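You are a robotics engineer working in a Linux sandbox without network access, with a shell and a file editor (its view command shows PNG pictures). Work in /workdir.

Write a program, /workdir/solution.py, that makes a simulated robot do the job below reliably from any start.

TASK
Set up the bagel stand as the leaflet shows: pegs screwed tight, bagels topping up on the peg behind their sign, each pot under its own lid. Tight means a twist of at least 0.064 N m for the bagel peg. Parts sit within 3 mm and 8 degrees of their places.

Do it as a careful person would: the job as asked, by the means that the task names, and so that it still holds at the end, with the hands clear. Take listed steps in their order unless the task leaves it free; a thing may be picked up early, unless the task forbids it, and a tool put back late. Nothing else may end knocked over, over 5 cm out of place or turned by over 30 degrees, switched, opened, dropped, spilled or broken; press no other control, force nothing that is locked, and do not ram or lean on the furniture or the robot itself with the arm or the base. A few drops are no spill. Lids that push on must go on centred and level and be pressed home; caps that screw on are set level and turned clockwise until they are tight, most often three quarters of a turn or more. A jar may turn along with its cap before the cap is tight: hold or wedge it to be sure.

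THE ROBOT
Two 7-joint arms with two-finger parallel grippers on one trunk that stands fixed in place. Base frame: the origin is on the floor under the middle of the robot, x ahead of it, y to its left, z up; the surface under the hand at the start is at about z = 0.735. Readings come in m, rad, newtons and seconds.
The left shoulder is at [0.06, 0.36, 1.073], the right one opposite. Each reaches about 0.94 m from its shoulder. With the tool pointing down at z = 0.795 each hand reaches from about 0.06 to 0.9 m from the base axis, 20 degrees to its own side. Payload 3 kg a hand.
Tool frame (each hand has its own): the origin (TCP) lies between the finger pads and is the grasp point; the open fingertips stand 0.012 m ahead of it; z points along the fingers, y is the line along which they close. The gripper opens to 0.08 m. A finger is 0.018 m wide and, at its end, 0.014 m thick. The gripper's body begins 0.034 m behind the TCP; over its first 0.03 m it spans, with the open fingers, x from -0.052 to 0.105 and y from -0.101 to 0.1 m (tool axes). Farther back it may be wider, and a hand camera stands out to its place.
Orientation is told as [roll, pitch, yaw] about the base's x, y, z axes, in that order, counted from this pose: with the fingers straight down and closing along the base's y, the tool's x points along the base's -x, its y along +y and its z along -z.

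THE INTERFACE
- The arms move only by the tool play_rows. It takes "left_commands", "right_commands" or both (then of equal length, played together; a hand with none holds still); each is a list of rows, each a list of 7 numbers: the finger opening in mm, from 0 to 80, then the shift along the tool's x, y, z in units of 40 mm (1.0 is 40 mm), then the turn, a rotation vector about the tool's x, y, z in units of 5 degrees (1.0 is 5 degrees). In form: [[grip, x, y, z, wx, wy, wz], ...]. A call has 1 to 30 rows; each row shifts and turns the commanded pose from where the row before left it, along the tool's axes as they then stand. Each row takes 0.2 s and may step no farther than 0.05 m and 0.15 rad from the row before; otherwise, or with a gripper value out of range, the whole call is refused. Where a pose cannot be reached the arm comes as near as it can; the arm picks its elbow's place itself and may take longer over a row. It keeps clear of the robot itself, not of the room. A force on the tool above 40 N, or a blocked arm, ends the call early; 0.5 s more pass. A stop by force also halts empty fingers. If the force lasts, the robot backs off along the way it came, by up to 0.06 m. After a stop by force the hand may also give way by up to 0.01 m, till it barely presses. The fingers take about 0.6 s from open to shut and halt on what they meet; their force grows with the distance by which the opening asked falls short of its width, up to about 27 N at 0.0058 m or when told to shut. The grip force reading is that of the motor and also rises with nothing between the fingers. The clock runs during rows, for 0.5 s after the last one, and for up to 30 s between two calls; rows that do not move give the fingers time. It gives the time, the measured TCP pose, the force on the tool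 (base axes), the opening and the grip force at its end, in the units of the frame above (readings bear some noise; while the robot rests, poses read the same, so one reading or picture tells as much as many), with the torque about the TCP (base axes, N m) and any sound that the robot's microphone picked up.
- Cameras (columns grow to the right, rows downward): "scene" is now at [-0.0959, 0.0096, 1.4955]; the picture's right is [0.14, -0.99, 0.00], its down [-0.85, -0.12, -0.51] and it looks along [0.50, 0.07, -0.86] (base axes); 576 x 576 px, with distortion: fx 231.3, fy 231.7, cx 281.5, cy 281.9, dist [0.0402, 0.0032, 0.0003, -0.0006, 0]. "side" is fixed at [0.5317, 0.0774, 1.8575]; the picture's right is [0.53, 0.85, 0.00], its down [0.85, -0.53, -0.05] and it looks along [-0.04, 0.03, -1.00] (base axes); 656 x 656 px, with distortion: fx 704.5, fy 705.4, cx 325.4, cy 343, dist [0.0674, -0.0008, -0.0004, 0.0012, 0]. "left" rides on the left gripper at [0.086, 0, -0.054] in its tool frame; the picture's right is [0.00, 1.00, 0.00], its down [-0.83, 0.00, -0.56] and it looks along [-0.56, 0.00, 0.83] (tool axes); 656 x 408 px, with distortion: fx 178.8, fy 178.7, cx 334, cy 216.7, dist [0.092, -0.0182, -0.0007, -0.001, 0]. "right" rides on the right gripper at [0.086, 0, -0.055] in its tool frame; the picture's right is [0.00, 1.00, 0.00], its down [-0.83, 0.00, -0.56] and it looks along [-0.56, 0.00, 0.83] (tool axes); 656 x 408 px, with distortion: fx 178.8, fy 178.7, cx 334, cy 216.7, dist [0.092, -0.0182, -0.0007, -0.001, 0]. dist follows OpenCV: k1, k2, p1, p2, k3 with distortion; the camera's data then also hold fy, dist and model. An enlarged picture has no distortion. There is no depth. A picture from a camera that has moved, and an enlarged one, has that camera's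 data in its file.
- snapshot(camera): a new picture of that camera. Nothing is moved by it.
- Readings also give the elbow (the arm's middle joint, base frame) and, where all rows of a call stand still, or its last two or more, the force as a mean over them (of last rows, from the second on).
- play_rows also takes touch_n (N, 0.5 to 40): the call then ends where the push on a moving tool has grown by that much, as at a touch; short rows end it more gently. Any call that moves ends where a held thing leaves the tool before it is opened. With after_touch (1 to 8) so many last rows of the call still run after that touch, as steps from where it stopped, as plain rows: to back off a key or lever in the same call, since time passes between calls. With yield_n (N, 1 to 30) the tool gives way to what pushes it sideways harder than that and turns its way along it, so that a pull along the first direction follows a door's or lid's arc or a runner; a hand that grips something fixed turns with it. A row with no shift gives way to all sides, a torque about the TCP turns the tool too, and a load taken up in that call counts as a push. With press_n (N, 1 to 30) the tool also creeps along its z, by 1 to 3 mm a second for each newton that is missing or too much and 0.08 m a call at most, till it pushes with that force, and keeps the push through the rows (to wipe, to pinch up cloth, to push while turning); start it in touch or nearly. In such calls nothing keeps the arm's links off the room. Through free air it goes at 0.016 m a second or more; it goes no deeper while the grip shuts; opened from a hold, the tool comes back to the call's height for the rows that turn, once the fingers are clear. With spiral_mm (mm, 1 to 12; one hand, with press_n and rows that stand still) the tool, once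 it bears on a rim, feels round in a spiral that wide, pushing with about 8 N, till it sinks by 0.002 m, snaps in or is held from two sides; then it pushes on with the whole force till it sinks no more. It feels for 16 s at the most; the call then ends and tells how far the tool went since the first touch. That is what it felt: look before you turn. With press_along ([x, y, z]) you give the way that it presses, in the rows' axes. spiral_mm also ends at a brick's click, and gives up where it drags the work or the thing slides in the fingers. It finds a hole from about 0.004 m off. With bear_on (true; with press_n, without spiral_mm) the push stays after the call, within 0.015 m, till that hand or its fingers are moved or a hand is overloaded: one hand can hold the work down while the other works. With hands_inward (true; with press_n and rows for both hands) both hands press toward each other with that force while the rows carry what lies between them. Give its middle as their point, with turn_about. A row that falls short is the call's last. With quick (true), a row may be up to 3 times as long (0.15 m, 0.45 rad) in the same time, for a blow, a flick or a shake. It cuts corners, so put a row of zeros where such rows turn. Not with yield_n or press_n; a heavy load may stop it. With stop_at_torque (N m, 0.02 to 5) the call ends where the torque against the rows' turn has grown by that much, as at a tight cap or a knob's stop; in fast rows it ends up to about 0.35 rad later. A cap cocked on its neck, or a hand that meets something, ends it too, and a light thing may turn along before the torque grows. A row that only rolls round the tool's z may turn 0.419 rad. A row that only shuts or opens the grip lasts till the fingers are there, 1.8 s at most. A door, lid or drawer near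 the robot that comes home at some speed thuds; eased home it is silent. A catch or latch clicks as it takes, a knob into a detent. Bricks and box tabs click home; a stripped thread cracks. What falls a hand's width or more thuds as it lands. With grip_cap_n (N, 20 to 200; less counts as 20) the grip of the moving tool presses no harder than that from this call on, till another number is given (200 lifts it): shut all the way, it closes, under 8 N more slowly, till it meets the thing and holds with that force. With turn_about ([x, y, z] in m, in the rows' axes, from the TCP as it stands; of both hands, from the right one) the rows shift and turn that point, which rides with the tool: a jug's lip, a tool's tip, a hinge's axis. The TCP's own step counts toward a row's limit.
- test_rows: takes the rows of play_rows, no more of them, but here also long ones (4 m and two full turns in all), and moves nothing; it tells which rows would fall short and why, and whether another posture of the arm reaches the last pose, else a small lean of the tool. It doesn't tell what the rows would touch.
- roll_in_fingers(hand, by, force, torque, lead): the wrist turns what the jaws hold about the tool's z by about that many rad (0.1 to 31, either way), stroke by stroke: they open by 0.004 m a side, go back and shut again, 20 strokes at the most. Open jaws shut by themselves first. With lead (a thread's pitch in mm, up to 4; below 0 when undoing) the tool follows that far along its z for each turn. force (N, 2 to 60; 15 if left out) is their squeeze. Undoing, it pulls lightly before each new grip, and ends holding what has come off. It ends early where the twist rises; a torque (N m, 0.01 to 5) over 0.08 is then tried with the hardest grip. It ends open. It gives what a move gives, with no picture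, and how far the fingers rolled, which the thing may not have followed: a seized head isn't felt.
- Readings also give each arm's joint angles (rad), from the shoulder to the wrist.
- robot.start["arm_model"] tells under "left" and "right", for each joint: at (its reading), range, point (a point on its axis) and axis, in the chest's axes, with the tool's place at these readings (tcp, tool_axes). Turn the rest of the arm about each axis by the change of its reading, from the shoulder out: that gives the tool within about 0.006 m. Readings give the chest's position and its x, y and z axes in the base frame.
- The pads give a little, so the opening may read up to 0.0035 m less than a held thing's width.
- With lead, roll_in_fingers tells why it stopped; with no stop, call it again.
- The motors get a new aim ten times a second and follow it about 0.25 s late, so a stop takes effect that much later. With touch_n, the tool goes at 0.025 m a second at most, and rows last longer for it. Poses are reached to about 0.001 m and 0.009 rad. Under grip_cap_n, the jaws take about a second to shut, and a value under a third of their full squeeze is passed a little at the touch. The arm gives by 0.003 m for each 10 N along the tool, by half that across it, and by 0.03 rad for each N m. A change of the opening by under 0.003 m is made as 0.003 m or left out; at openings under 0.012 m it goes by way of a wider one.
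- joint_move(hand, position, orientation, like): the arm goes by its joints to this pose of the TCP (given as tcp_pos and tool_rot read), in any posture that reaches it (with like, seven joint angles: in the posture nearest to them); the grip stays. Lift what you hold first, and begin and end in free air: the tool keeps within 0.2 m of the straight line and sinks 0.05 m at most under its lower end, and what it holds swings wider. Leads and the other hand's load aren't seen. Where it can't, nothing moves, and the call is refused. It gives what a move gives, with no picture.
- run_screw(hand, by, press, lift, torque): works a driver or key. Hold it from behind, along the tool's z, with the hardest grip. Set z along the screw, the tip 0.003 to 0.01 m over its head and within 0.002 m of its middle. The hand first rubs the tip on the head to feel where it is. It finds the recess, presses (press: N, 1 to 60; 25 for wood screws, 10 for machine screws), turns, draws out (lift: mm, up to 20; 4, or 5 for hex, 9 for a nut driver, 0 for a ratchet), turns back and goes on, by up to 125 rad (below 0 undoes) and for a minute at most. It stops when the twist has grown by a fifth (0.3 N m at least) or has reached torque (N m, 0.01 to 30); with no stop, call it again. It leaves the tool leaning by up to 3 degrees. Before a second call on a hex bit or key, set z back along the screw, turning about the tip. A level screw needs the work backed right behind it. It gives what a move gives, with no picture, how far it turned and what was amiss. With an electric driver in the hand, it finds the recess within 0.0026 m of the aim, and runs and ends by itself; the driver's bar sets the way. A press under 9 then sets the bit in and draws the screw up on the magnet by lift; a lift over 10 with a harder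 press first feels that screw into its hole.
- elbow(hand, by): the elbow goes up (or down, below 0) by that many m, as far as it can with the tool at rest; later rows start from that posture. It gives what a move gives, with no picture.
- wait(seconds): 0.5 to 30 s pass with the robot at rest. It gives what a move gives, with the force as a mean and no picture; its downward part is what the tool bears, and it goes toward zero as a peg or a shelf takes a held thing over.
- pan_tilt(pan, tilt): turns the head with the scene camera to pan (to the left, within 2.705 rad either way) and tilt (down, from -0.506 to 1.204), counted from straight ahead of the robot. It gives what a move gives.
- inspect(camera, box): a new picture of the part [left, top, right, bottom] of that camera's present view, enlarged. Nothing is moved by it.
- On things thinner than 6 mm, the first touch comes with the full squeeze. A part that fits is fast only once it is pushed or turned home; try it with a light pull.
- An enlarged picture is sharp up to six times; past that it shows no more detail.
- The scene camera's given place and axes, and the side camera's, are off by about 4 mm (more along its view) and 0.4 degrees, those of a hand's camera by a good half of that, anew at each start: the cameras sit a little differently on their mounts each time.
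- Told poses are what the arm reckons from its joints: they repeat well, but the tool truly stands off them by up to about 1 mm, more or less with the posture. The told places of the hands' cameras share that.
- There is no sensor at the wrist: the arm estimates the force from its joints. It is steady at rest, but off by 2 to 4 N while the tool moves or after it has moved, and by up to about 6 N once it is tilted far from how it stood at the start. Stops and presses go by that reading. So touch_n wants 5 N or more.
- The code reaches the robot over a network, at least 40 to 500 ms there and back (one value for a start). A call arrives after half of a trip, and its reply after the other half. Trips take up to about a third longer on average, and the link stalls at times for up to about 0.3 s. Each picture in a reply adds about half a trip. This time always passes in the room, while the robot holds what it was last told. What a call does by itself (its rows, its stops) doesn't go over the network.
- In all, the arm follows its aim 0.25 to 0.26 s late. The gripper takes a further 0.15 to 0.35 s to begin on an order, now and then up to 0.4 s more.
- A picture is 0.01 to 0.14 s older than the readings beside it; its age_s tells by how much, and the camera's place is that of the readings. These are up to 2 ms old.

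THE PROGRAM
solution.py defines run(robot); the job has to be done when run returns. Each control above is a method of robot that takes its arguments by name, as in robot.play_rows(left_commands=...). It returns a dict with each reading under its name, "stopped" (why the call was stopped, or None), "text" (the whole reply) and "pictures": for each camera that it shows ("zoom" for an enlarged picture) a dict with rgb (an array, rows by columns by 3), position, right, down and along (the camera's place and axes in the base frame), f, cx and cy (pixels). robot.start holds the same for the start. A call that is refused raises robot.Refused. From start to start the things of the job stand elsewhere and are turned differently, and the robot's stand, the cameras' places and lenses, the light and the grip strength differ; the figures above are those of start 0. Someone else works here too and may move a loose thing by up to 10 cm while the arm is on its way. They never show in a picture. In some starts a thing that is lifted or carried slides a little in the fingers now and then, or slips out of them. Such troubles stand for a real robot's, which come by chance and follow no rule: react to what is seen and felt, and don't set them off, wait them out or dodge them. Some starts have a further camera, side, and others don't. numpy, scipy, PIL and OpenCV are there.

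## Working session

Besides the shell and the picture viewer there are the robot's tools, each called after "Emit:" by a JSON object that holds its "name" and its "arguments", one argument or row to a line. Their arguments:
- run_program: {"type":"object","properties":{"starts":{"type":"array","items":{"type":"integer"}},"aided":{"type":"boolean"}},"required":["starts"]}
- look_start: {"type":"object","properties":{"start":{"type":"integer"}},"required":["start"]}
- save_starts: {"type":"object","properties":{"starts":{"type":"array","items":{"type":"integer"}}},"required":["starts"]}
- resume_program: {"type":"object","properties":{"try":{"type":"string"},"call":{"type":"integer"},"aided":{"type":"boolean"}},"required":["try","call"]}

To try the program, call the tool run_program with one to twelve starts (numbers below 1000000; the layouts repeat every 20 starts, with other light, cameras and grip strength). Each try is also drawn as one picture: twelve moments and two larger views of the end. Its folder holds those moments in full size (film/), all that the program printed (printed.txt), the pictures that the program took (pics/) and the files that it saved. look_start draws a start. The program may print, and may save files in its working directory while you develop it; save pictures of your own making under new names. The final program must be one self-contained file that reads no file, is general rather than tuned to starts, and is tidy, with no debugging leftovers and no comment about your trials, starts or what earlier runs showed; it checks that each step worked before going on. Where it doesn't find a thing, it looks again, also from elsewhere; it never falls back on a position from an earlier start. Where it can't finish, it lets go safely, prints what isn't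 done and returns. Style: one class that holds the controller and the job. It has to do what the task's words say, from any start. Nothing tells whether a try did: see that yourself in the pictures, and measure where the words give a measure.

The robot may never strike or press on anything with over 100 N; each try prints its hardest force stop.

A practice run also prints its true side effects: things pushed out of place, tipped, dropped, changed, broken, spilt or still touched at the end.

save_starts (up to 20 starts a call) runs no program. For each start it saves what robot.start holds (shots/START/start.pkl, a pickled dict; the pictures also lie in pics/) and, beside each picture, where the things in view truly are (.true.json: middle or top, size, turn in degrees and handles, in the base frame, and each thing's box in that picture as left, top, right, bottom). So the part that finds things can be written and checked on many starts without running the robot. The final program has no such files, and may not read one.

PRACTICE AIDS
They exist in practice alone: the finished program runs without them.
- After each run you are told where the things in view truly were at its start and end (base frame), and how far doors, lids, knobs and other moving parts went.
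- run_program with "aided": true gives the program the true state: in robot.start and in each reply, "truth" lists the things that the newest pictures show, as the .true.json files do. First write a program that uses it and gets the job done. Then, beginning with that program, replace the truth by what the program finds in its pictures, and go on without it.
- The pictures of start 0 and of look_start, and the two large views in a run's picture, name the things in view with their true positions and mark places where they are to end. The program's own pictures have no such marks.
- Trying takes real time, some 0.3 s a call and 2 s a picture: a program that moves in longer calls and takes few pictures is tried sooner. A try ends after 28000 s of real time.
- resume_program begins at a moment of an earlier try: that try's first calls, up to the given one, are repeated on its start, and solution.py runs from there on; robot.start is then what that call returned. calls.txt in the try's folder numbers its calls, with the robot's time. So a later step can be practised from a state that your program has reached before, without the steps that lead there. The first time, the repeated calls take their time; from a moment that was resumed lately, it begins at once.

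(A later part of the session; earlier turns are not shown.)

Emit:
{"name": "run_program", "arguments": {
  "starts": [156,157,158,159,160,161,162,163,164,165,166,167]
}}

```text
start 156: the program ran to its end; ended at 1379 s after 855 calls; force stops 0; side effects: none; picture: runs/031_start156/film.png
truly, at the start (base frame, m): bagel board middle [0.604, 0.208, 0.751], turned -67.0 degrees; sesame bagel middle [0.643, 0.566, 0.752], turned -97.0 degrees; sesame bagel middle [0.567, 0.664, 0.752], turned -27.0 degrees; sesame bagel middle [0.72, 0.467, 0.752], turned 43.0 degrees; sesame sign middle [0.691, -0.098, 0.752], turned -111.0 degrees; poppy bagel middle [0.741, 0.642, 0.752], turned -72.0 degrees; poppy bagel middle [0.556, 0.576, 0.752], turned -2.0 degrees; poppy bagel middle [0.632, 0.478, 0.752], turned 68.0 degrees; poppy sign middle [0.599, -0.194, 0.752], turned -78.0 degrees; onion bagel middle [0.545, 0.489, 0.752], turned -47.0 degrees; onion bagel middle [0.654, 0.653, 0.752], turned 23.0 degrees; onion bagel middle [0.731, 0.555, 0.752], turned 93.0 degrees; onion sign middle [0.633, -0.034, 0.752], turned -104.0 degrees; blue spread pot middle [0.569, -0.1, 0.752], turned -126.0 degrees; blue pot lid middle [0.479, -0.019, 0.748], turned -85.0 degrees; green spread pot middle [0.564, -0.016, 0.752], turned -108.0 degrees
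truly, at the end (base frame, m): bagel board middle [0.603, 0.207, 0.751], turned -68.0 degrees; sesame bagel middle [0.644, 0.566, 0.752], turned -97.0 degrees; sesame bagel middle [0.566, 0.663, 0.752], turned -27.0 degrees; sesame bagel middle [0.616, 0.32, 0.782], turned 140.0 degrees; sesame sign middle [0.691, -0.098, 0.752], turned -111.0 degrees; poppy bagel middle [0.742, 0.642, 0.752], turned -72.0 degrees; poppy bagel middle [0.556, 0.577, 0.752], turned -2.0 degrees; poppy bagel middle [0.654, 0.228, 0.782], turned 134.0 degrees; poppy sign middle [0.599, -0.194, 0.752], turned -78.0 degrees; onion bagel middle [0.545, 0.49, 0.752], turned -47.0 degrees; onion bagel middle [0.655, 0.653, 0.752], turned 23.0 degrees; onion bagel middle [0.731, 0.555, 0.752], turned 93.0 degrees; onion sign middle [0.633, -0.034, 0.752], turned -104.0 degrees; blue spread pot middle [0.569, -0.1, 0.752], turned -126.0 degrees; blue pot lid middle [0.479, -0.019, 0.748], turned -85.0 degrees; green spread pot middle [0.564, -0.016, 0.752], turned -108.0 degrees
CRASH

start 157: the program ran to its end; ended at 1652 s after 838 calls; force stops 0; side effects: none; picture: runs/031_start157/film.png
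truly, at the start (base frame, m): bagel board middle [0.558, 0.276, 0.751], turned 6.0 degrees; sesame bagel middle [0.557, 0.571, 0.752], turned -95.0 degrees; sesame bagel middle [0.477, 0.666, 0.752], turned -25.0 degrees; sesame bagel middle [0.637, 0.476, 0.752], turned 45.0 degrees; sesame sign middle [0.699, 0.011, 0.752], turned 65.0 degrees; poppy bagel middle [0.652, 0.651, 0.752], turned -70.0 degrees; poppy bagel middle [0.469, 0.578, 0.752], turned 0.0 degrees; poppy bagel middle [0.55, 0.483, 0.752], turned 70.0 degrees; poppy sign middle [0.668, -0.165, 0.752], turned 39.0 degrees; onion bagel middle [0.462, 0.49, 0.752], turned -45.0 degrees; onion bagel middle [0.565, 0.658, 0.752], turned 25.0 degrees; onion bagel middle [0.645, 0.563, 0.752], turned 95.0 degrees; onion sign middle [0.583, -0.06, 0.752], turned -97.0 degrees; blue spread pot middle [0.512, -0.129, 0.752], turned -90.0 degrees; blue pot lid middle [0.489, -0.04, 0.748], turned -109.0 degrees; green spread pot middle [0.519, 0.065, 0.752], turned -120.0 degrees
truly, at the end (base frame, m): bagel board middle [0.559, 0.277, 0.751], turned 6.0 degrees; sesame bagel middle [0.454, 0.319, 0.802], turned 136.0 degrees; sesame bagel middle [0.486, 0.432, 0.75], turned -59.0 degrees; sesame bagel middle [0.454, 0.32, 0.782], turned -84.0 degrees; sesame sign middle [0.699, 0.011, 0.752], turned 65.0 degrees; poppy bagel middle [0.554, 0.33, 0.782], turned -108.0 degrees; poppy bagel middle [0.47, 0.578, 0.752], turned 0.0 degrees; poppy bagel middle [0.553, 0.33, 0.802], turned 61.0 degrees; poppy sign middle [0.668, -0.165, 0.752], turned 39.0 degrees; onion bagel middle [0.409, -0.17, 0.745], turned -118.0 degrees; onion bagel middle [0.652, 0.342, 0.802], turned -14.0 degrees; onion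 bagel middle [0.654, 0.34, 0.782], turned 70.0 degrees; onion sign middle [0.583, -0.06, 0.752], turned -97.0 degrees; blue spread pot middle [0.512, -0.129, 0.752], turned -90.0 degrees; blue pot lid middle [0.489, -0.04, 0.748], turned -109.0 degrees; green spread pot middle [0.519, 0.065, 0.752], turned -120.0 degrees
CRASH

start 158: the program ran to its end; ended at 1535 s after 1043 calls; force stops 0; side effects: none; picture: runs/031_start158/film.png
truly, at the start (base frame, m): bagel board middle [0.602, 0.105, 0.751], turned -10.0 degrees; sesame bagel middle [0.551, 0.428, 0.752], turned -93.0 degrees; sesame bagel middle [0.467, 0.52, 0.752], turned -23.0 degrees; sesame bagel middle [0.635, 0.336, 0.752], turned 47.0 degrees; sesame sign middle [0.611, -0.209, 0.752], turned -111.0 degrees; poppy bagel middle [0.643, 0.512, 0.752], turned -68.0 degrees; poppy bagel middle [0.463, 0.432, 0.752], turned 2.0 degrees; poppy bagel middle [0.547, 0.34, 0.752], turned 72.0 degrees; poppy sign middle [0.606, -0.292, 0.752], turned 170.0 degrees; onion bagel middle [0.459, 0.344, 0.752], turned -43.0 degrees; onion bagel middle [0.555, 0.516, 0.752], turned 27.0 degrees; onion bagel middle [0.639, 0.424, 0.752], turned 97.0 degrees; onion sign middle [0.633, -0.12, 0.752], turned -87.0 degrees; blue spread pot middle [0.554, -0.193, 0.752], turned -88.0 degrees; blue pot lid middle [0.495, -0.103, 0.748], turned 26.0 degrees; green spread pot middle [0.576, -0.077, 0.752], turned -111.0 degrees
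truly, at the end (base frame, m): bagel board middle [0.603, 0.105, 0.751], turned -10.0 degrees; sesame bagel middle [0.514, 0.175, 0.802], turned 107.0 degrees; sesame bagel middle [0.515, 0.176, 0.822], turned -48.0 degrees; sesame bagel middle [0.515, 0.176, 0.782], turned -23.0 degrees; sesame sign middle [0.504, 0.117, 0.77], turned 170.0 degrees; poppy bagel middle [0.643, 0.511, 0.752], turned -67.0 degrees; poppy bagel middle [0.463, 0.432, 0.752], turned 2.0 degrees; poppy bagel middle [0.547, 0.34, 0.752], turned 72.0 degrees; poppy sign middle [0.602, 0.1, 0.77], turned 169.0 degrees; onion bagel middle [0.711, 0.14, 0.822], turned -53.0 degrees; onion bagel middle [0.711, 0.141, 0.782], turned 33.0 degrees; onion bagel middle [0.711, 0.139, 0.802], turned 74.0 degrees; onion sign middle [0.7, 0.082, 0.77], turned -10.0 degrees; blue spread pot middle [0.544, 0.055, 0.77], turned -68.0 degrees; blue pot lid middle [0.544, 0.056, 0.794], turned 31.0 degrees; green spread pot middle [0.642, 0.037, 0.77], turned -106.0 degrees
not done: poppy bagel, poppy bagel, poppy bagel

start 159: the program ran to its end; ended at 1329 s after 700 calls; force stops 0; side effects: none; picture: runs/031_start159/film.png
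truly, at the start (base frame, m): bagel board middle [0.434, 0.237, 0.751], turned 157.0 degrees; sesame bagel middle [0.402, 0.601, 0.752], turned -91.0 degrees; sesame bagel middle [0.316, 0.691, 0.752], turned -21.0 degrees; sesame bagel middle [0.488, 0.511, 0.752], turned 49.0 degrees; sesame sign middle [0.581, -0.028, 0.752], turned -67.0 degrees; poppy bagel middle [0.492, 0.687, 0.752], turned -66.0 degrees; poppy bagel middle [0.314, 0.603, 0.752], turned 4.0 degrees; poppy bagel middle [0.4, 0.513, 0.752], turned 74.0 degrees; poppy sign middle [0.404, -0.159, 0.752], turned -24.0 degrees; onion bagel middle [0.312, 0.515, 0.752], turned -41.0 degrees; onion bagel middle [0.404, 0.689, 0.752], turned 29.0 degrees; onion bagel middle [0.49, 0.599, 0.752], turned 99.0 degrees; onion sign middle [0.475, 0.019, 0.752], turned -101.0 degrees; blue spread pot middle [0.398, -0.046, 0.752], turned -88.0 degrees; blue pot lid middle [0.328, 0.018, 0.748], turned -81.0 degrees; green spread pot middle [0.413, 0.025, 0.752], turned -83.0 degrees
truly, at the end (base frame, m): bagel board middle [0.434, 0.236, 0.751], turned 157.0 degrees; sesame bagel middle [0.505, 0.145, 0.802], turned -160.0 degrees; sesame bagel middle [0.505, 0.146, 0.822], turned -104.0 degrees; sesame bagel middle [0.504, 0.147, 0.782], turned 11.0 degrees; sesame sign middle [0.528, 0.201, 0.77], turned -23.0 degrees; poppy bagel middle [0.412, 0.186, 0.782], turned -135.0 degrees; poppy bagel middle [0.413, 0.187, 0.822], turned -67.0 degrees; poppy bagel middle [0.412, 0.185, 0.802], turned -85.0 degrees; poppy sign middle [0.437, 0.241, 0.77], turned -23.0 degrees; onion bagel middle [0.32, 0.226, 0.802], turned 145.0 degrees; onion bagel middle [0.32, 0.225, 0.822], turned -61.0 degrees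; onion bagel middle [0.32, 0.224, 0.782], turned 1.0 degrees; onion sign middle [0.345, 0.281, 0.77], turned -23.0 degrees; blue spread pot middle [0.504, 0.271, 0.77], turned -67.0 degrees; blue pot lid middle [0.505, 0.271, 0.794], turned -44.0 degrees; green spread pot middle [0.412, 0.311, 0.77], turned -46.0 degrees
the bagel stand is set up

start 160: the program ran to its end; ended at 1298 s after 839 calls; force stops 0; side effects: none; picture: runs/031_start160/film.png
truly, at the start (base frame, m): bagel board middle [0.48, 0.133, 0.751], turned -168.0 degrees; sesame bagel middle [0.46, 0.448, 0.752], turned -89.0 degrees; sesame bagel middle [0.371, 0.534, 0.752], turned -19.0 degrees; sesame bagel middle [0.561, 0.359, 0.752], turned -133.0 degrees; sesame sign middle [0.603, -0.109, 0.752], turned -103.0 degrees; poppy bagel middle [0.547, 0.538, 0.752], turned -64.0 degrees; poppy bagel middle [0.372, 0.446, 0.752], turned 6.0 degrees; poppy bagel middle [0.462, 0.36, 0.752], turned 76.0 degrees; poppy sign middle [0.563, -0.176, 0.752], turned -112.0 degrees; onion bagel middle [0.374, 0.358, 0.752], turned -39.0 degrees; onion bagel middle [0.459, 0.536, 0.752], turned 31.0 degrees; onion bagel middle [0.548, 0.45, 0.752], turned 101.0 degrees; onion sign middle [0.61, -0.036, 0.752], turned -84.0 degrees; blue spread pot middle [0.464, -0.144, 0.752], turned -98.0 degrees; blue pot lid middle [0.349, -0.096, 0.748], turned -95.0 degrees; green spread pot middle [0.45, -0.051, 0.752], turned -71.0 degrees
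truly, at the end (base frame, m): bagel board middle [0.481, 0.132, 0.751], turned -168.0 degrees; sesame bagel middle [0.591, 0.098, 0.802], turned -107.0 degrees; sesame bagel middle [0.372, 0.533, 0.752], turned -19.0 degrees; sesame bagel middle [0.591, 0.099, 0.782], turned -136.0 degrees; sesame sign middle [0.603, -0.109, 0.752], turned -103.0 degrees; poppy bagel middle [0.492, 0.077, 0.802], turned -172.0 degrees; poppy bagel middle [0.373, 0.446, 0.752], turned 6.0 degrees; poppy bagel middle [0.493, 0.077, 0.782], turned 43.0 degrees; poppy sign middle [0.563, -0.176, 0.752], turned -112.0 degrees; onion bagel middle [0.374, 0.358, 0.752], turned -39.0 degrees; onion bagel middle [0.459, 0.535, 0.752], turned 31.0 degrees; onion bagel middle [0.394, 0.057, 0.782], turned 53.0 degrees; onion sign middle [0.61, -0.036, 0.752], turned -84.0 degrees; blue spread pot middle [0.464, -0.144, 0.752], turned -98.0 degrees; blue pot lid middle [0.349, -0.096, 0.748], turned -95.0 degrees; green spread pot middle [0.45, -0.051, 0.752], turned -71.0 degrees
CRASH

start 161: the program ran to its end; ended at 1543 s after 853 calls; force stops 0; side effects: none; picture: runs/031_start161/film.png
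truly, at the start (base frame, m): bagel board middle [0.622, 0.217, 0.751], turned -78.0 degrees; sesame bagel middle [0.621, 0.565, 0.752], turned -90.0 degrees; sesame bagel middle [0.534, 0.653, 0.752], turned -20.0 degrees; sesame bagel middle [0.708, 0.476, 0.752], turned 50.0 degrees; sesame sign middle [0.67, -0.118, 0.752], turned -113.0 degrees; poppy bagel middle [0.71, 0.652, 0.752], turned -65.0 degrees; poppy bagel middle [0.533, 0.565, 0.752], turned 5.0 degrees; poppy bagel middle [0.62, 0.477, 0.752], turned 75.0 degrees; poppy sign middle [0.689, -0.197, 0.752], turned -178.0 degrees; onion bagel middle [0.532, 0.477, 0.752], turned -40.0 degrees; onion bagel middle [0.622, 0.653, 0.752], turned 30.0 degrees; onion bagel middle [0.709, 0.564, 0.752], turned 100.0 degrees; onion sign middle [0.814, 0.038, 0.752], turned -127.0 degrees; blue spread pot middle [0.608, -0.153, 0.752], turned -78.0 degrees; blue pot lid middle [0.486, -0.045, 0.748], turned -90.0 degrees; green spread pot middle [0.623, -0.038, 0.752], turned -109.0 degrees
truly, at the end (base frame, m): bagel board middle [0.621, 0.217, 0.751], turned -78.0 degrees; sesame bagel middle [0.621, 0.565, 0.752], turned -90.0 degrees; sesame bagel middle [0.534, 0.653, 0.752], turned -20.0 degrees; sesame bagel middle [0.653, 0.326, 0.782], turned 121.0 degrees; sesame sign middle [0.67, -0.118, 0.752], turned -113.0 degrees; poppy bagel middle [0.71, 0.652, 0.752], turned -65.0 degrees; poppy bagel middle [0.533, 0.565, 0.752], turned 5.0 degrees; poppy bagel middle [0.676, 0.228, 0.782], turned 41.0 degrees; poppy sign middle [0.689, -0.197, 0.752], turned -178.0 degrees; onion bagel middle [0.556, 0.495, 0.752], turned -41.0 degrees; onion bagel middle [0.622, 0.653, 0.752], turned 30.0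 degrees; onion bagel middle [0.709, 0.564, 0.752], turned 99.0 degrees; onion sign middle [0.814, 0.038, 0.752], turned -127.0 degrees; blue spread pot middle [0.608, -0.153, 0.752], turned -78.0 degrees; blue pot lid middle [0.486, -0.045, 0.748], turned -90.0 degrees; green spread pot middle [0.623, -0.038, 0.752], turned -109.0 degrees
CRASH

start 162: the program ran to its end; ended at 1544 s after 887 calls; force stops 0; side effects: none; picture: runs/031_start162/film.png
truly, at the start (base frame, m): bagel board middle [0.516, 0.158, 0.751], turned 95.0 degrees; sesame bagel middle [0.538, 0.508, 0.752], turned -105.0 degrees; sesame bagel middle [0.476, 0.617, 0.752], turned -35.0 degrees; sesame bagel middle [0.599, 0.4, 0.752], turned 35.0 degrees; sesame sign middle [0.63, -0.185, 0.752], turned -60.0 degrees; poppy bagel middle [0.646, 0.57, 0.752], turned -80.0 degrees; poppy bagel middle [0.453, 0.532, 0.752], turned -10.0 degrees; poppy bagel middle [0.514, 0.424, 0.752], turned 60.0 degrees; poppy sign middle [0.666, -0.11, 0.752], turned -123.0 degrees; onion bagel middle [0.429, 0.447, 0.752], turned -55.0 degrees; onion bagel middle [0.561, 0.593, 0.752], turned 15.0 degrees; onion bagel middle [0.622, 0.485, 0.752], turned 85.0 degrees; onion sign middle [0.609, -0.047, 0.752], turned -79.0 degrees; blue spread pot middle [0.533, -0.2, 0.752], turned -74.0 degrees; blue pot lid middle [0.407, -0.052, 0.748], turned -96.0 degrees; green spread pot middle [0.506, -0.052, 0.752], turned -13.0 degrees
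truly, at the end (base frame, m): bagel board middle [0.517, 0.156, 0.751], turned 96.0 degrees; sesame bagel middle [0.472, 0.05, 0.802], turned -159.0 degrees; sesame bagel middle [0.477, 0.617, 0.752], turned -36.0 degrees; sesame bagel middle [0.471, 0.051, 0.782], turned 0.0 degrees; sesame sign middle [0.63, -0.185, 0.752], turned -60.0 degrees; poppy bagel middle [0.647, 0.57, 0.752], turned -81.0 degrees; poppy bagel middle [0.462, 0.152, 0.802], turned 25.0 degrees; poppy bagel middle [0.462, 0.15, 0.782], turned 141.0 degrees; poppy sign middle [0.666, -0.11, 0.752], turned -123.0 degrees; onion bagel middle [0.453, 0.25, 0.802], turned -94.0 degrees; onion bagel middle [0.562, 0.593, 0.752], turned 14.0 degrees; onion bagel middle [0.453, 0.25, 0.782], turned 75.0 degrees; onion sign middle [0.609, -0.047, 0.752], turned -79.0 degrees; blue spread pot middle [0.533, -0.2, 0.752], turned -74.0 degrees; blue pot lid middle [0.407, -0.052, 0.748], turned -96.0 degrees; green spread pot middle [0.506, -0.052, 0.752], turned -13.0 degrees
CRASH

start 163: the program ran to its end; ended at 1551 s after 975 calls; force stops 0; side effects: none; picture: runs/031_start163/film.png
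truly, at the start (base frame, m): bagel board middle [0.632, 0.279, 0.751], turned -12.0 degrees; sesame bagel middle [0.666, 0.598, 0.752], turned -101.0 degrees; sesame bagel middle [0.597, 0.701, 0.752], turned -31.0 degrees; sesame bagel middle [0.736, 0.494, 0.752], turned 39.0 degrees; sesame sign middle [0.74, 0.002, 0.752], turned -82.0 degrees; poppy bagel middle [0.769, 0.667, 0.752], turned -76.0 degrees; poppy bagel middle [0.58, 0.614, 0.752], turned -6.0 degrees; poppy bagel middle [0.649, 0.511, 0.752], turned 64.0 degrees; poppy sign middle [0.67, -0.176, 0.752], turned -72.0 degrees; onion bagel middle [0.563, 0.528, 0.752], turned -51.0 degrees; onion bagel middle [0.683, 0.684, 0.752], turned 19.0 degrees; onion bagel middle [0.753, 0.581, 0.752], turned 89.0 degrees; onion sign middle [0.57, 0.072, 0.752], turned -70.0 degrees; blue spread pot middle [0.62, -0.067, 0.752], turned -85.0 degrees; blue pot lid middle [0.5, 0.071, 0.748], turned -86.0 degrees; green spread pot middle [0.624, 0.012, 0.752], turned -87.0 degrees
truly, at the end (base frame, m): bagel board middle [0.632, 0.278, 0.751], turned -12.0 degrees; sesame bagel middle [0.546, 0.354, 0.802], turned -129.0 degrees; sesame bagel middle [0.545, 0.351, 0.782], turned -57.0 degrees; sesame bagel middle [0.545, 0.353, 0.822], turned 28.0 degrees; sesame sign middle [0.532, 0.293, 0.77], turned -12.0 degrees; poppy bagel middle [0.643, 0.332, 0.822], turned -103.0 degrees; poppy bagel middle [0.643, 0.332, 0.782], turned -49.0 degrees; poppy bagel middle [0.644, 0.333, 0.802], turned -34.0 degrees; poppy sign middle [0.631, 0.273, 0.77], turned 168.0 degrees; onion bagel middle [0.74, 0.312, 0.802], turned -33.0 degrees; onion bagel middle [0.741, 0.313, 0.782], turned -38.0 degrees;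 onion bagel middle [0.742, 0.312, 0.822], turned 63.0 degrees; onion sign middle [0.729, 0.252, 0.77], turned 168.0 degrees; blue spread pot middle [0.571, 0.23, 0.77], turned -66.0 degrees; blue pot lid middle [0.571, 0.229, 0.794], turned -68.0 degrees; green spread pot middle [0.669, 0.209, 0.77], turned -67.0 degrees
the bagel stand is set up

start 164: the program ran to its end; ended at 1309 s after 741 calls; force stops 0; side effects: none; picture: runs/031_start164/film.png
truly, at the start (base frame, m): bagel board middle [0.581, 0.111, 0.751], turned -98.0 degrees; sesame bagel middle [0.585, 0.461, 0.752], turned -72.0 degrees; sesame bagel middle [0.474, 0.518, 0.752], turned -2.0 degrees; sesame bagel middle [0.696, 0.404, 0.752], turned 68.0 degrees; sesame sign middle [0.696, -0.109, 0.752], turned -66.0 degrees; poppy bagel middle [0.642, 0.571, 0.752], turned -47.0 degrees; poppy bagel middle [0.501, 0.434, 0.752], turned 23.0 degrees; poppy bagel middle [0.612, 0.377, 0.752], turned 93.0 degrees; poppy sign middle [0.555, -0.296, 0.752], turned -64.0 degrees; onion bagel middle [0.528, 0.35, 0.752], turned -22.0 degrees; onion bagel middle [0.558, 0.545, 0.752], turned 48.0 degrees; onion bagel middle [0.669, 0.488, 0.752], turned 118.0 degrees; onion sign middle [0.654, -0.126, 0.752], turned -100.0 degrees; blue spread pot middle [0.586, -0.218, 0.752], turned -77.0 degrees; blue pot lid middle [0.453, -0.106, 0.748], turned -80.0 degrees; green spread pot middle [0.544, -0.142, 0.752], turned -98.0 degrees
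truly, at the end (base frame, m): bagel board middle [0.582, 0.111, 0.751], turned -98.0 degrees; sesame bagel middle [0.65, 0.202, 0.802], turned -111.0 degrees; sesame bagel middle [0.651, 0.203, 0.822], turned -40.0 degrees; sesame bagel middle [0.652, 0.202, 0.782], turned 105.0 degrees; sesame sign middle [0.591, 0.211, 0.77], turned 82.0 degrees; poppy bagel middle [0.637, 0.103, 0.782], turned -115.0 degrees; poppy bagel middle [0.637, 0.103, 0.822], turned -15.0 degrees; poppy bagel middle [0.637, 0.102, 0.802], turned -21.0 degrees; poppy sign middle [0.577, 0.113, 0.77], turned -98.0 degrees; onion bagel middle [0.622, 0.005, 0.822], turned -45.0 degrees; onion bagel middle [0.622, 0.004, 0.802], turned -6.0 degrees; onion bagel middle [0.623, 0.004, 0.782], turned 5.0 degrees; onion sign middle [0.562, 0.012, 0.77], turned 82.0 degrees; blue spread pot middle [0.531, 0.169, 0.77], turned -41.0 degrees; blue pot lid middle [0.531, 0.17, 0.794], turned -57.0 degrees; green spread pot middle [0.516, 0.07, 0.77], turned -77.0 degrees
the bagel stand is set up

start 165: the program ran to its end; ended at 1116 s after 653 calls; force stops 0; side effects: none; picture: runs/031_start165/film.png
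truly, at the start (base frame, m): bagel board middle [0.562, 0.227, 0.751], turned -19.0 degrees; sesame bagel middle [0.585, 0.596, 0.752], turned -74.0 degrees; sesame bagel middle [0.476, 0.656, 0.752], turned -4.0 degrees; sesame bagel middle [0.694, 0.535, 0.752], turned 66.0 degrees; sesame sign middle [0.593, -0.039, 0.752], turned -84.0 degrees; poppy bagel middle [0.646, 0.705, 0.752], turned -49.0 degrees; poppy bagel middle [0.501, 0.571, 0.752], turned 21.0 degrees; poppy bagel middle [0.61, 0.511, 0.752], turned 91.0 degrees; poppy sign middle [0.709, -0.064, 0.752], turned -91.0 degrees; onion bagel middle [0.525, 0.487, 0.752], turned -24.0 degrees; onion bagel middle [0.561, 0.68, 0.752], turned 46.0 degrees; onion bagel middle [0.67, 0.62, 0.752], turned 116.0 degrees; onion sign middle [0.594, 0.033, 0.752], turned -114.0 degrees; blue spread pot middle [0.538, -0.068, 0.752], turned -83.0 degrees; blue pot lid middle [0.394, 0.03, 0.748], turned -89.0 degrees; green spread pot middle [0.519, 0.022, 0.752], turned -108.0 degrees
truly, at the end (base frame, m): bagel board middle [0.561, 0.226, 0.751], turned -18.0 degrees; sesame bagel middle [0.483, 0.311, 0.782], turned 41.0 degrees; sesame bagel middle [0.483, 0.31, 0.822], turned -52.0 degrees; sesame bagel middle [0.483, 0.31, 0.802], turned 92.0 degrees; sesame sign middle [0.464, 0.252, 0.77], turned -19.0 degrees; poppy bagel middle [0.577, 0.278, 0.822], turned -82.0 degrees; poppy bagel middle [0.578, 0.278, 0.802], turned 2.0 degrees; poppy bagel middle [0.578, 0.279, 0.782], turned 103.0 degrees; poppy sign middle [0.559, 0.221, 0.77], turned -19.0 degrees; onion bagel middle [0.674, 0.246, 0.782], turned -57.0 degrees; onion bagel middle [0.673, 0.246, 0.802], turned -3.0 degrees; onion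 bagel middle [0.673, 0.247, 0.822], turned 82.0 degrees; onion sign middle [0.653, 0.189, 0.77], turned 162.0 degrees; blue spread pot middle [0.494, 0.186, 0.77], turned -56.0 degrees; blue pot lid middle [0.495, 0.186, 0.794], turned -92.0 degrees; green spread pot middle [0.59, 0.153, 0.77], turned -112.0 degrees
the bagel stand is set up

start 166: the program ran to its end; ended at 1250 s after 690 calls; force stops 0; side effects: none; picture: runs/031_start166/film.png
truly, at the start (base frame, m): bagel board middle [0.646, 0.253, 0.751], turned -92.0 degrees; sesame bagel middle [0.626, 0.566, 0.752], turned -89.0 degrees; sesame bagel middle [0.537, 0.652, 0.752], turned -19.0 degrees; sesame bagel middle [0.716, 0.48, 0.752], turned 51.0 degrees; sesame sign middle [0.791, -0.028, 0.752], turned -115.0 degrees; poppy bagel middle [0.712, 0.656, 0.752], turned -64.0 degrees; poppy bagel middle [0.538, 0.564, 0.752], turned 6.0 degrees; poppy bagel middle [0.628, 0.478, 0.752], turned 76.0 degrees; poppy sign middle [0.705, -0.126, 0.752], turned -117.0 degrees; onion bagel middle [0.54, 0.476, 0.752], turned -39.0 degrees; onion bagel middle [0.624, 0.654, 0.752], turned 31.0 degrees; onion bagel middle [0.714, 0.568, 0.752], turned 101.0 degrees; onion sign middle [0.733, 0.049, 0.752], turned -68.0 degrees; blue spread pot middle [0.611, -0.102, 0.752], turned -114.0 degrees; blue pot lid middle [0.488, 0.126, 0.748], turned 84.0 degrees; green spread pot middle [0.618, -0.012, 0.752], turned -98.0 degrees
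truly, at the end (base frame, m): bagel board middle [0.646, 0.253, 0.751], turned -92.0 degrees; sesame bagel middle [0.706, 0.35, 0.802], turned -2.0 degrees; sesame bagel middle [0.706, 0.351, 0.782], turned -21.0 degrees; sesame bagel middle [0.705, 0.35, 0.822], turned 34.0 degrees; sesame sign middle [0.645, 0.353, 0.77], turned -92.0 degrees; poppy bagel middle [0.7, 0.251, 0.822], turned -96.0 degrees; poppy bagel middle [0.702, 0.251, 0.802], turned -131.0 degrees; poppy bagel middle [0.701, 0.251, 0.782], turned 29.0 degrees; poppy sign middle [0.641, 0.254, 0.77], turned -92.0 degrees; onion bagel middle [0.698, 0.152, 0.782], turned -161.0 degrees; onion bagel middle [0.697, 0.15, 0.802], turned -2.0 degrees; onion bagel middle [0.696, 0.151, 0.822], turned 69.0 degrees; onion sign middle [0.637, 0.153, 0.77], turned -92.0 degrees; blue spread pot middle [0.589, 0.305, 0.77], turned -56.0 degrees; blue pot lid middle [0.589, 0.305, 0.794], turned 95.0 degrees; green spread pot middle [0.585, 0.205, 0.77], turned -72.0 degrees
the bagel stand is set up

start 167: the program ran to its end; ended at 1386 s after 799 calls; force stops 0; side effects: none; picture: runs/031_start167/film.png
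truly, at the start (base frame, m): bagel board middle [0.505, 0.17, 0.751], turned 69.0 degrees; sesame bagel middle [0.46, 0.517, 0.752], turned -84.0 degrees; sesame bagel middle [0.363, 0.595, 0.752], turned -14.0 degrees; sesame bagel middle [0.557, 0.44, 0.752], turned 56.0 degrees; sesame sign middle [0.513, -0.146, 0.752], turned 65.0 degrees; poppy bagel middle [0.538, 0.615, 0.752], turned -59.0 degrees; poppy bagel middle [0.373, 0.507, 0.752], turned 11.0 degrees; poppy bagel middle [0.47, 0.43, 0.752], turned 81.0 degrees; poppy sign middle [0.601, -0.108, 0.752], turned 31.0 degrees; onion bagel middle [0.383, 0.42, 0.752], turned -34.0 degrees; onion bagel middle [0.45, 0.605, 0.752], turned 36.0 degrees; onion bagel middle [0.548, 0.527, 0.752], turned 106.0 degrees; onion sign middle [0.595, -0.061, 0.752], turned 160.0 degrees; blue spread pot middle [0.449, -0.204, 0.752], turned -85.0 degrees; blue pot lid middle [0.379, -0.067, 0.748], turned -63.0 degrees; green spread pot middle [0.46, -0.052, 0.752], turned -88.0 degrees
truly, at the end (base frame, m): bagel board middle [0.502, 0.168, 0.751], turned 70.0 degrees; sesame bagel middle [0.46, 0.517, 0.752], turned -84.0 degrees; sesame bagel middle [0.416, 0.092, 0.782], turned 177.0 degrees; sesame bagel middle [0.533, 0.457, 0.752], turned 58.0 degrees; sesame sign middle [0.513, -0.146, 0.752], turned 65.0 degrees; poppy bagel middle [0.45, 0.186, 0.782], turned -139.0 degrees; poppy bagel middle [0.373, 0.507, 0.752], turned 11.0 degrees; poppy bagel middle [0.47, 0.43, 0.752], turned 81.0 degrees; poppy sign middle [0.601, -0.108, 0.752], turned 31.0 degrees; onion bagel middle [0.383, 0.42, 0.752], turned -34.0 degrees; onion bagel middle [0.451, 0.605, 0.752], turned 36.0 degrees; onion bagel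 middle [0.548, 0.527, 0.752], turned 106.0 degrees; onion sign middle [0.595, -0.061, 0.752], turned 160.0 degrees; blue spread pot middle [0.449, -0.204, 0.752], turned -85.0 degrees; blue pot lid middle [0.379, -0.067, 0.748], turned -63.0 degrees; green spread pot middle [0.46, -0.052, 0.752], turned -88.0 degrees
CRASH
```

```bash
cd /workdir; ls runs | tail -15; ls runs/031* | head -30; python dev/s8.py 031 | tail -30
```

```text
030_start153
030_start154
030_start155
031_start156
031_start157
031_start158
031_start159
031_start160
031_start161
031_start162
031_start163
031_start164
031_start165
031_start166
031_start167
runs/031_start156:
calls.txt
film
film.png
log.txt
looks.pkl
pics
printed.txt
solution.py
state_130.pkl
state_178.pkl
state_210.pkl
state_239.pkl
state_25.pkl
state_277.pkl
state_325.pkl
state_371.pkl
state_438.pkl
state_479.pkl
state_529.pkl
state_573.pkl
state_617.pkl
state_656.pkl
state_700.pkl
state_744.pkl
state_77.pkl
state_811.pkl

runs/031_start157:
calls.txt
sesame 35 tries [ 0 13 15  7]
  >7N: []
  first try held [58.18 58.5  59.46] force [0.1  1.15 2.36]
  last try clear [59.3  60.7  61.12] held [57.  58.3 58.7] force [1.62 2.25 3.02]
poppy 24 tries [ 0 11  7  6]
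  >7N: []
  first try held [58.3  58.6  59.37] force [0.4   1.9   2.855]
  last try clear [60.33 60.8  61.34] held [57.72 58.5  58.84] force [1.865 2.325 2.855]
onion 28 tries [ 0 17  8  2  1]
  >7N: [('163', 8, [59.0, 59.7, 0.5, 58.5, 2.1, 10.3])]
  first try held [58.1 58.5 58.9] force [0.755 1.45  2.415]
  last try clear [59.7  60.75 61.53] held [57.14 58.3  58.83] force [1.1   1.875 2.54 ]
157 5 38 62.1(0.0)>59.2(0.0,0.0) | 60.2(0.1)>57.7(2.2,1.6)
157 8 38 60.7(0.0)>58.0(3.0,1.8)
158 5 38 61.2(0.1)>58.5(0.1,1.2) | 60.5(0.1)>58.1(1.7,1.9)
158 8 38 60.8(0.0)>58.1(1.2,0.8) | 61.2(0.0)>58.5(0.9,0.0) | 59.7(0.2)>58.1(0.1,1.5) | 60.1(0.1)>57.3(1.1,1.1)
158 11 0 61.2(0.0)>58.9(2.9,2.6)
159 5 38 62.0(0.1)>59.4(1.7,1.0) | 61.4(0.2)>58.7(1.6,1.4)
159 8 38 60.7(0.4)>58.1(2.2,1.9)
159 8 38 60.7(0.1)>58.3(1.4,2.3)
159 11 0 60.7(0.0)>58.3(1.5,2.8)
160 5 38 60.9(0.1)>58.3(1.8,1.8)
161 5 38 61.6(0.1)>58.8(0.8,0.8) | 61.9(0.2)>59.0(1.2,1.0)
161 5 38 61.1(0.1)>58.2(1.2,0.5)
162 5 38 60.8(0.0)>58.6(2.6,2.3)
162 8 38 60.8(0.0)>58.9(2.2,2.7)
163 5 38 61.6(0.1)>58.5(1.3,0.6) | 59.7(0.0)>57.0(1.3,1.3)
163 8 38 61.2(0.1)>58.5(1.2,1.0) | 59.7(0.5)>58.5(2.1,10.3)
```

```bash
cd /workdir; diff dev/job_v10.py dev/job_v11.py; cat dev/dbg.py | head -80
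```

```text
771c771
<             self.cradle(hand, plan.pick.width)
---
>             self.cradle(hand)
786,791c786,791
<     def cradle(self, hand, width):
<         """Grips a soft thing lightly. The jaws' least step, made from just clear of it, goes past what is asked;
<         asked for less than its width, they would squeeze with 20 N."""
<         firm = 1.2 if self.load.thing.flavour == "onion" else 2.2  # N; onion bagels are the softer ones
<         for wanted in np.maximum(firm - 0.25 * np.arange(8), 1):
<             self.set_fingers(hand, width + 0.8 * MM)
---
>     def cradle(self, hand):
>         """Grips a bagel lightly, with the jaws' least step from just clear of it. That step goes past what is asked;
>         asked for less than its width, or while they touch it, they would squeeze with 20 N."""
>         width, firm = self.load.width, 1.2 if self.load.thing.flavour == "onion" else 2.0  # onion bagels are softer
>         for wanted in np.maximum(firm - 0.2 * np.arange(10), 1):
>             self.set_fingers(hand, width + MM)
793,804c793,808
<             for step in (1.9 * MM, 2.2 * MM, 2.6 * MM) if touch < 0.6 else ():
<                 self.set_fingers(hand, clear - step)
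<                 if self.grip(hand)[0] < clear - MM:
<                     break
<             first = self.grip(hand)[1]
<             self.call("wait", seconds=0.5 if first < 7 else 1.5)
<             held, force = self.grip(hand)
<             self.note("cradle", width / MM, clear / MM, touch, held / MM, first, force)
<             if touch < 0.6 and wanted < (first + force) / 2 < 7 and force > 1:
<                 self.opening[hand] = held - 0.3 * MM
<                 return
<             width = max(held, clear - 3 * MM) + min(force, 3) * 0.4 * MM
---
>             if touch > 0.6:
>                 width = min(clear + touch * 0.5 * MM, self.load.width + 0.5 * MM)
>             elif clear > width + 0.65 * MM:
>                 for step in (1.9 * MM, 2.2 * MM, 2.6 * MM):
>                     self.set_fingers(hand, clear - step)
>                     if self.grip(hand)[0] < clear - MM:
>                         break
>                 first = self.grip(hand)[1]
>                 self.call("wait", seconds=0.5 if first < 7 else 1.5)
>                 held, force = self.grip(hand)
>                 self.note("cradle", width / MM, clear / MM, touch, held / MM, first, force)
>                 if wanted < (first + force) / 2 < 7 and force > 1:
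>                     self.opening[hand] = held - 0.3 * MM
>                     return
>                 width = max(held, clear - 3 * MM) + force * 0.5 * MM if first < 7 else self.load.width
>             self.note("reopen", width / MM, clear / MM, touch)


import pickle as _pk, time as _tm, traceback as _tb
np.set_printoptions(precision=2, suppress=True)
class _P(_pk.Pickler):
    def persistent_id(self, o):
        for k, s in SHAPES.items():
            if o is s: return k
class _U(_pk.Unpickler):
    def persistent_load(self, k): return SHAPES[k]
def _fmt(x):
    if isinstance(x, np.ndarray): return "[" + " ".join("%.4g" % round(float(v), 4 if np.abs(x).max() < 1.2 else 1) for v in x.ravel()) + "]"
    return "%.3g" % x if isinstance(x, float) else x
class Debug(BagelStand):
    n = 0
    def __init__(self, robot, resume=None):
        if resume:
            self.__dict__ = _U(open("/workdir/runs/" + resume, "rb")).load()
            self.robot, self.state = robot, robot.start
        else:
            super().__init__(robot)
        self.f = open("log.txt", "w"); self.looks = {}
    def log(self, *a):
        print(self.n, "t=%.0f" % self.state.get("time", 0), *[_fmt(x) for x in a], file=self.f, flush=True)
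    note = log
    def call(self, control, **k):
        self.n += 1
        r = super().call(control, **k)
        if r.get("stopped") or r.get("sound"): self.log(control, "STOPPED", str(r.get("stopped"))[:90], r.get("sound") or "")
        self.reply = r
        return r
    def look(self, name, point, radius):
        v = super().look(name, point, radius)
        self.looks[self.n] = dict(name=name, pose=v.pose, tool=v.tool, width=self.state.get(name + "_gripper_width"), table=self.cameras[name].table,
            things=[(t.kind, t.colour, t.flavour, t.placed, None if t.pose is None else t.pose.copy()) for t in (self.leaflet, self.board, self.tray, *self.parts)], truth=self.reply.get("truth"))
        if len(self.looks) % 10 == 0: self.dump()
        return v
    def keep(self):
        _P(open("state_%d.pkl" % self.n, "wb")).dump({k: v for k, v in self.__dict__.items() if k not in ("robot", "state", "f", "looks", "reply")})
    def do_step(self, step):
        self.log("STEP", [s is step for s in self.steps].index(True), step.name); self.keep()
        return super().do_step(step)
    def report(self, text):
        self.log("REPORT", text)
        import sys
        if sys.exc_info()[0] not in (None, RuntimeError): self.log("BUG", _tb.format_exc()); print("BUG")
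        if "not done" in text or "set up" in text: print(text[:200])
        self.reports = getattr(self, "reports", 0) + 1
        if self.reports > 12: raise KeyError("too many troubles")
    def dump(self):
        _pk.dump(dict(looks=self.looks, table=None if self.table is None else self.table.corners, bare=self.bare, mounts={k: c.mount for k, c in self.cameras.items()}, tones={k: c.table for k, c in self.cameras.items()},
            things=[(t.kind, t.colour, t.flavour, t.placed, t.pose) for t in (self.leaflet, self.board, self.tray, *self.parts)], truth=self.robot.start.get("truth")), open("looks.pkl", "wb"))
```

```bash
cd /workdir; for s in 156 157 158 160 161 162 167; do echo "== $s"; grep -c reopen runs/031_start$s/log.txt; grep REPORT runs/031_start$s/log.txt | cut -c1-140 | head -5; done; grep -E "reopen|cradle" runs/031_start156/log.txt | head -40
```

```text
== 156
131
272 t=630 REPORT onion bagel: the fingers missed it
320 t=686 REPORT onion bagel: the fingers missed it
366 t=744 REPORT onion bagel: the fingers missed it
410 t=796 REPORT onion bagel: the fingers missed it
474 t=891 REPORT onion bagel: the fingers missed it
== 157
62
148 t=451 REPORT beech peg: the left hand was stopped: stopped in row 4 (left hand): the held thing left the tool; the commanded pose is now
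263 t=760 REPORT sesame bagel: it slipped out of the fingers
274 t=779 REPORT sesame bagel: it does not sit in its place
309 t=836 REPORT sesame bagel: the fingers missed it
349 t=900 REPORT sesame bagel: the fingers missed it
== 158
116
199 t=546 REPORT poppy bagel: the fingers missed it
243 t=599 REPORT poppy bagel: the fingers missed it
287 t=650 REPORT poppy bagel: the fingers missed it
331 t=702 REPORT poppy bagel: the fingers missed it
399 t=799 REPORT poppy bagel: the fingers missed it
== 160
123
296 t=641 REPORT onion bagel: the fingers missed it
340 t=691 REPORT onion bagel: the fingers missed it
384 t=741 REPORT onion bagel: the fingers missed it
428 t=791 REPORT onion bagel: the fingers missed it
492 t=883 REPORT onion bagel: the fingers missed it
== 161
123
119 t=295 REPORT beech peg: the left hand was stopped: stopped in row 5 (left hand): the held thing left the tool; the commanded pose is now
344 t=827 REPORT onion bagel: the fingers missed it
392 t=893 REPORT onion bagel: the fingers missed it
437 t=957 REPORT onion bagel: the fingers missed it
481 t=1021 REPORT onion bagel: the fingers missed it
== 162
126
342 t=764 REPORT sesame bagel: the fingers missed it
386 t=823 REPORT sesame bagel: the fingers missed it
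430 t=883 REPORT sesame bagel: the fingers missed it
474 t=943 REPORT sesame bagel: the fingers missed it
546 t=1064 REPORT sesame bagel: the fingers missed it
== 167
140
165 t=578 REPORT sesame bagel: the fingers missed it
249 t=688 REPORT poppy bagel: the fingers missed it
293 t=744 REPORT poppy bagel: the fingers missed it
383 t=857 REPORT onion bagel: the fingers missed it
427 t=910 REPORT onion bagel: the fingers missed it
193 t=542 cradle 60 61.2 0 58.4 0.1 1
193 t=542 reopen 58.9 61.2 0
197 t=546 cradle 58.9 60.4 0.1 58 1.7 2
227 t=581 cradle 60 61 0 58.6 1.8 2.6
250 t=607 reopen 60 60.5 0.1
252 t=609 reopen 60 60.5 0.1
254 t=611 reopen 60 60.5 0.1
256 t=613 reopen 60 60.5 0.1
258 t=615 reopen 60 60.5 0
260 t=617 reopen 60 60.5 0
262 t=619 reopen 60 60.5 0
264 t=622 reopen 60 60.5 0.1
266 t=624 reopen 60 60.5 0
268 t=626 reopen 60 60.5 0
298 t=661 reopen 60 60.5 0.1
300 t=664 reopen 60 60.5 0
302 t=666 reopen 60 60.5 0.2
304 t=668 reopen 60 60.5 0.1
306 t=671 reopen 60 60.5 0
308 t=673 reopen 60 60.5 0.1
310 t=675 reopen 60 60.5 0
312 t=677 reopen 60 60.5 0
314 t=680 reopen 60 60.5 0
316 t=682 reopen 60 60.5 0
344 t=720 reopen 60 60.5 0.2
346 t=722 reopen 60 60.5 0.1
348 t=725 reopen 60 60.5 0.1
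350 t=727 reopen 60 60.5 0
352 t=729 reopen 60 60.5 0.2
354 t=731 reopen 60 60.5 0.1
356 t=734 reopen 60 60.5 0.1
358 t=736 reopen 60 60.5 0.1
360 t=738 reopen 60 60.5 0.1
362 t=740 reopen 60 60.5 0
388 t=772 reopen 60 60.5 0.1
390 t=774 reopen 60 60.5 0.1
392 t=776 reopen 60 60.5 0.1
394 t=778 reopen 60 60.5 0
396 t=780 reopen 60 60.5 0
398 t=782 reopen 60 60.5 0.1
```

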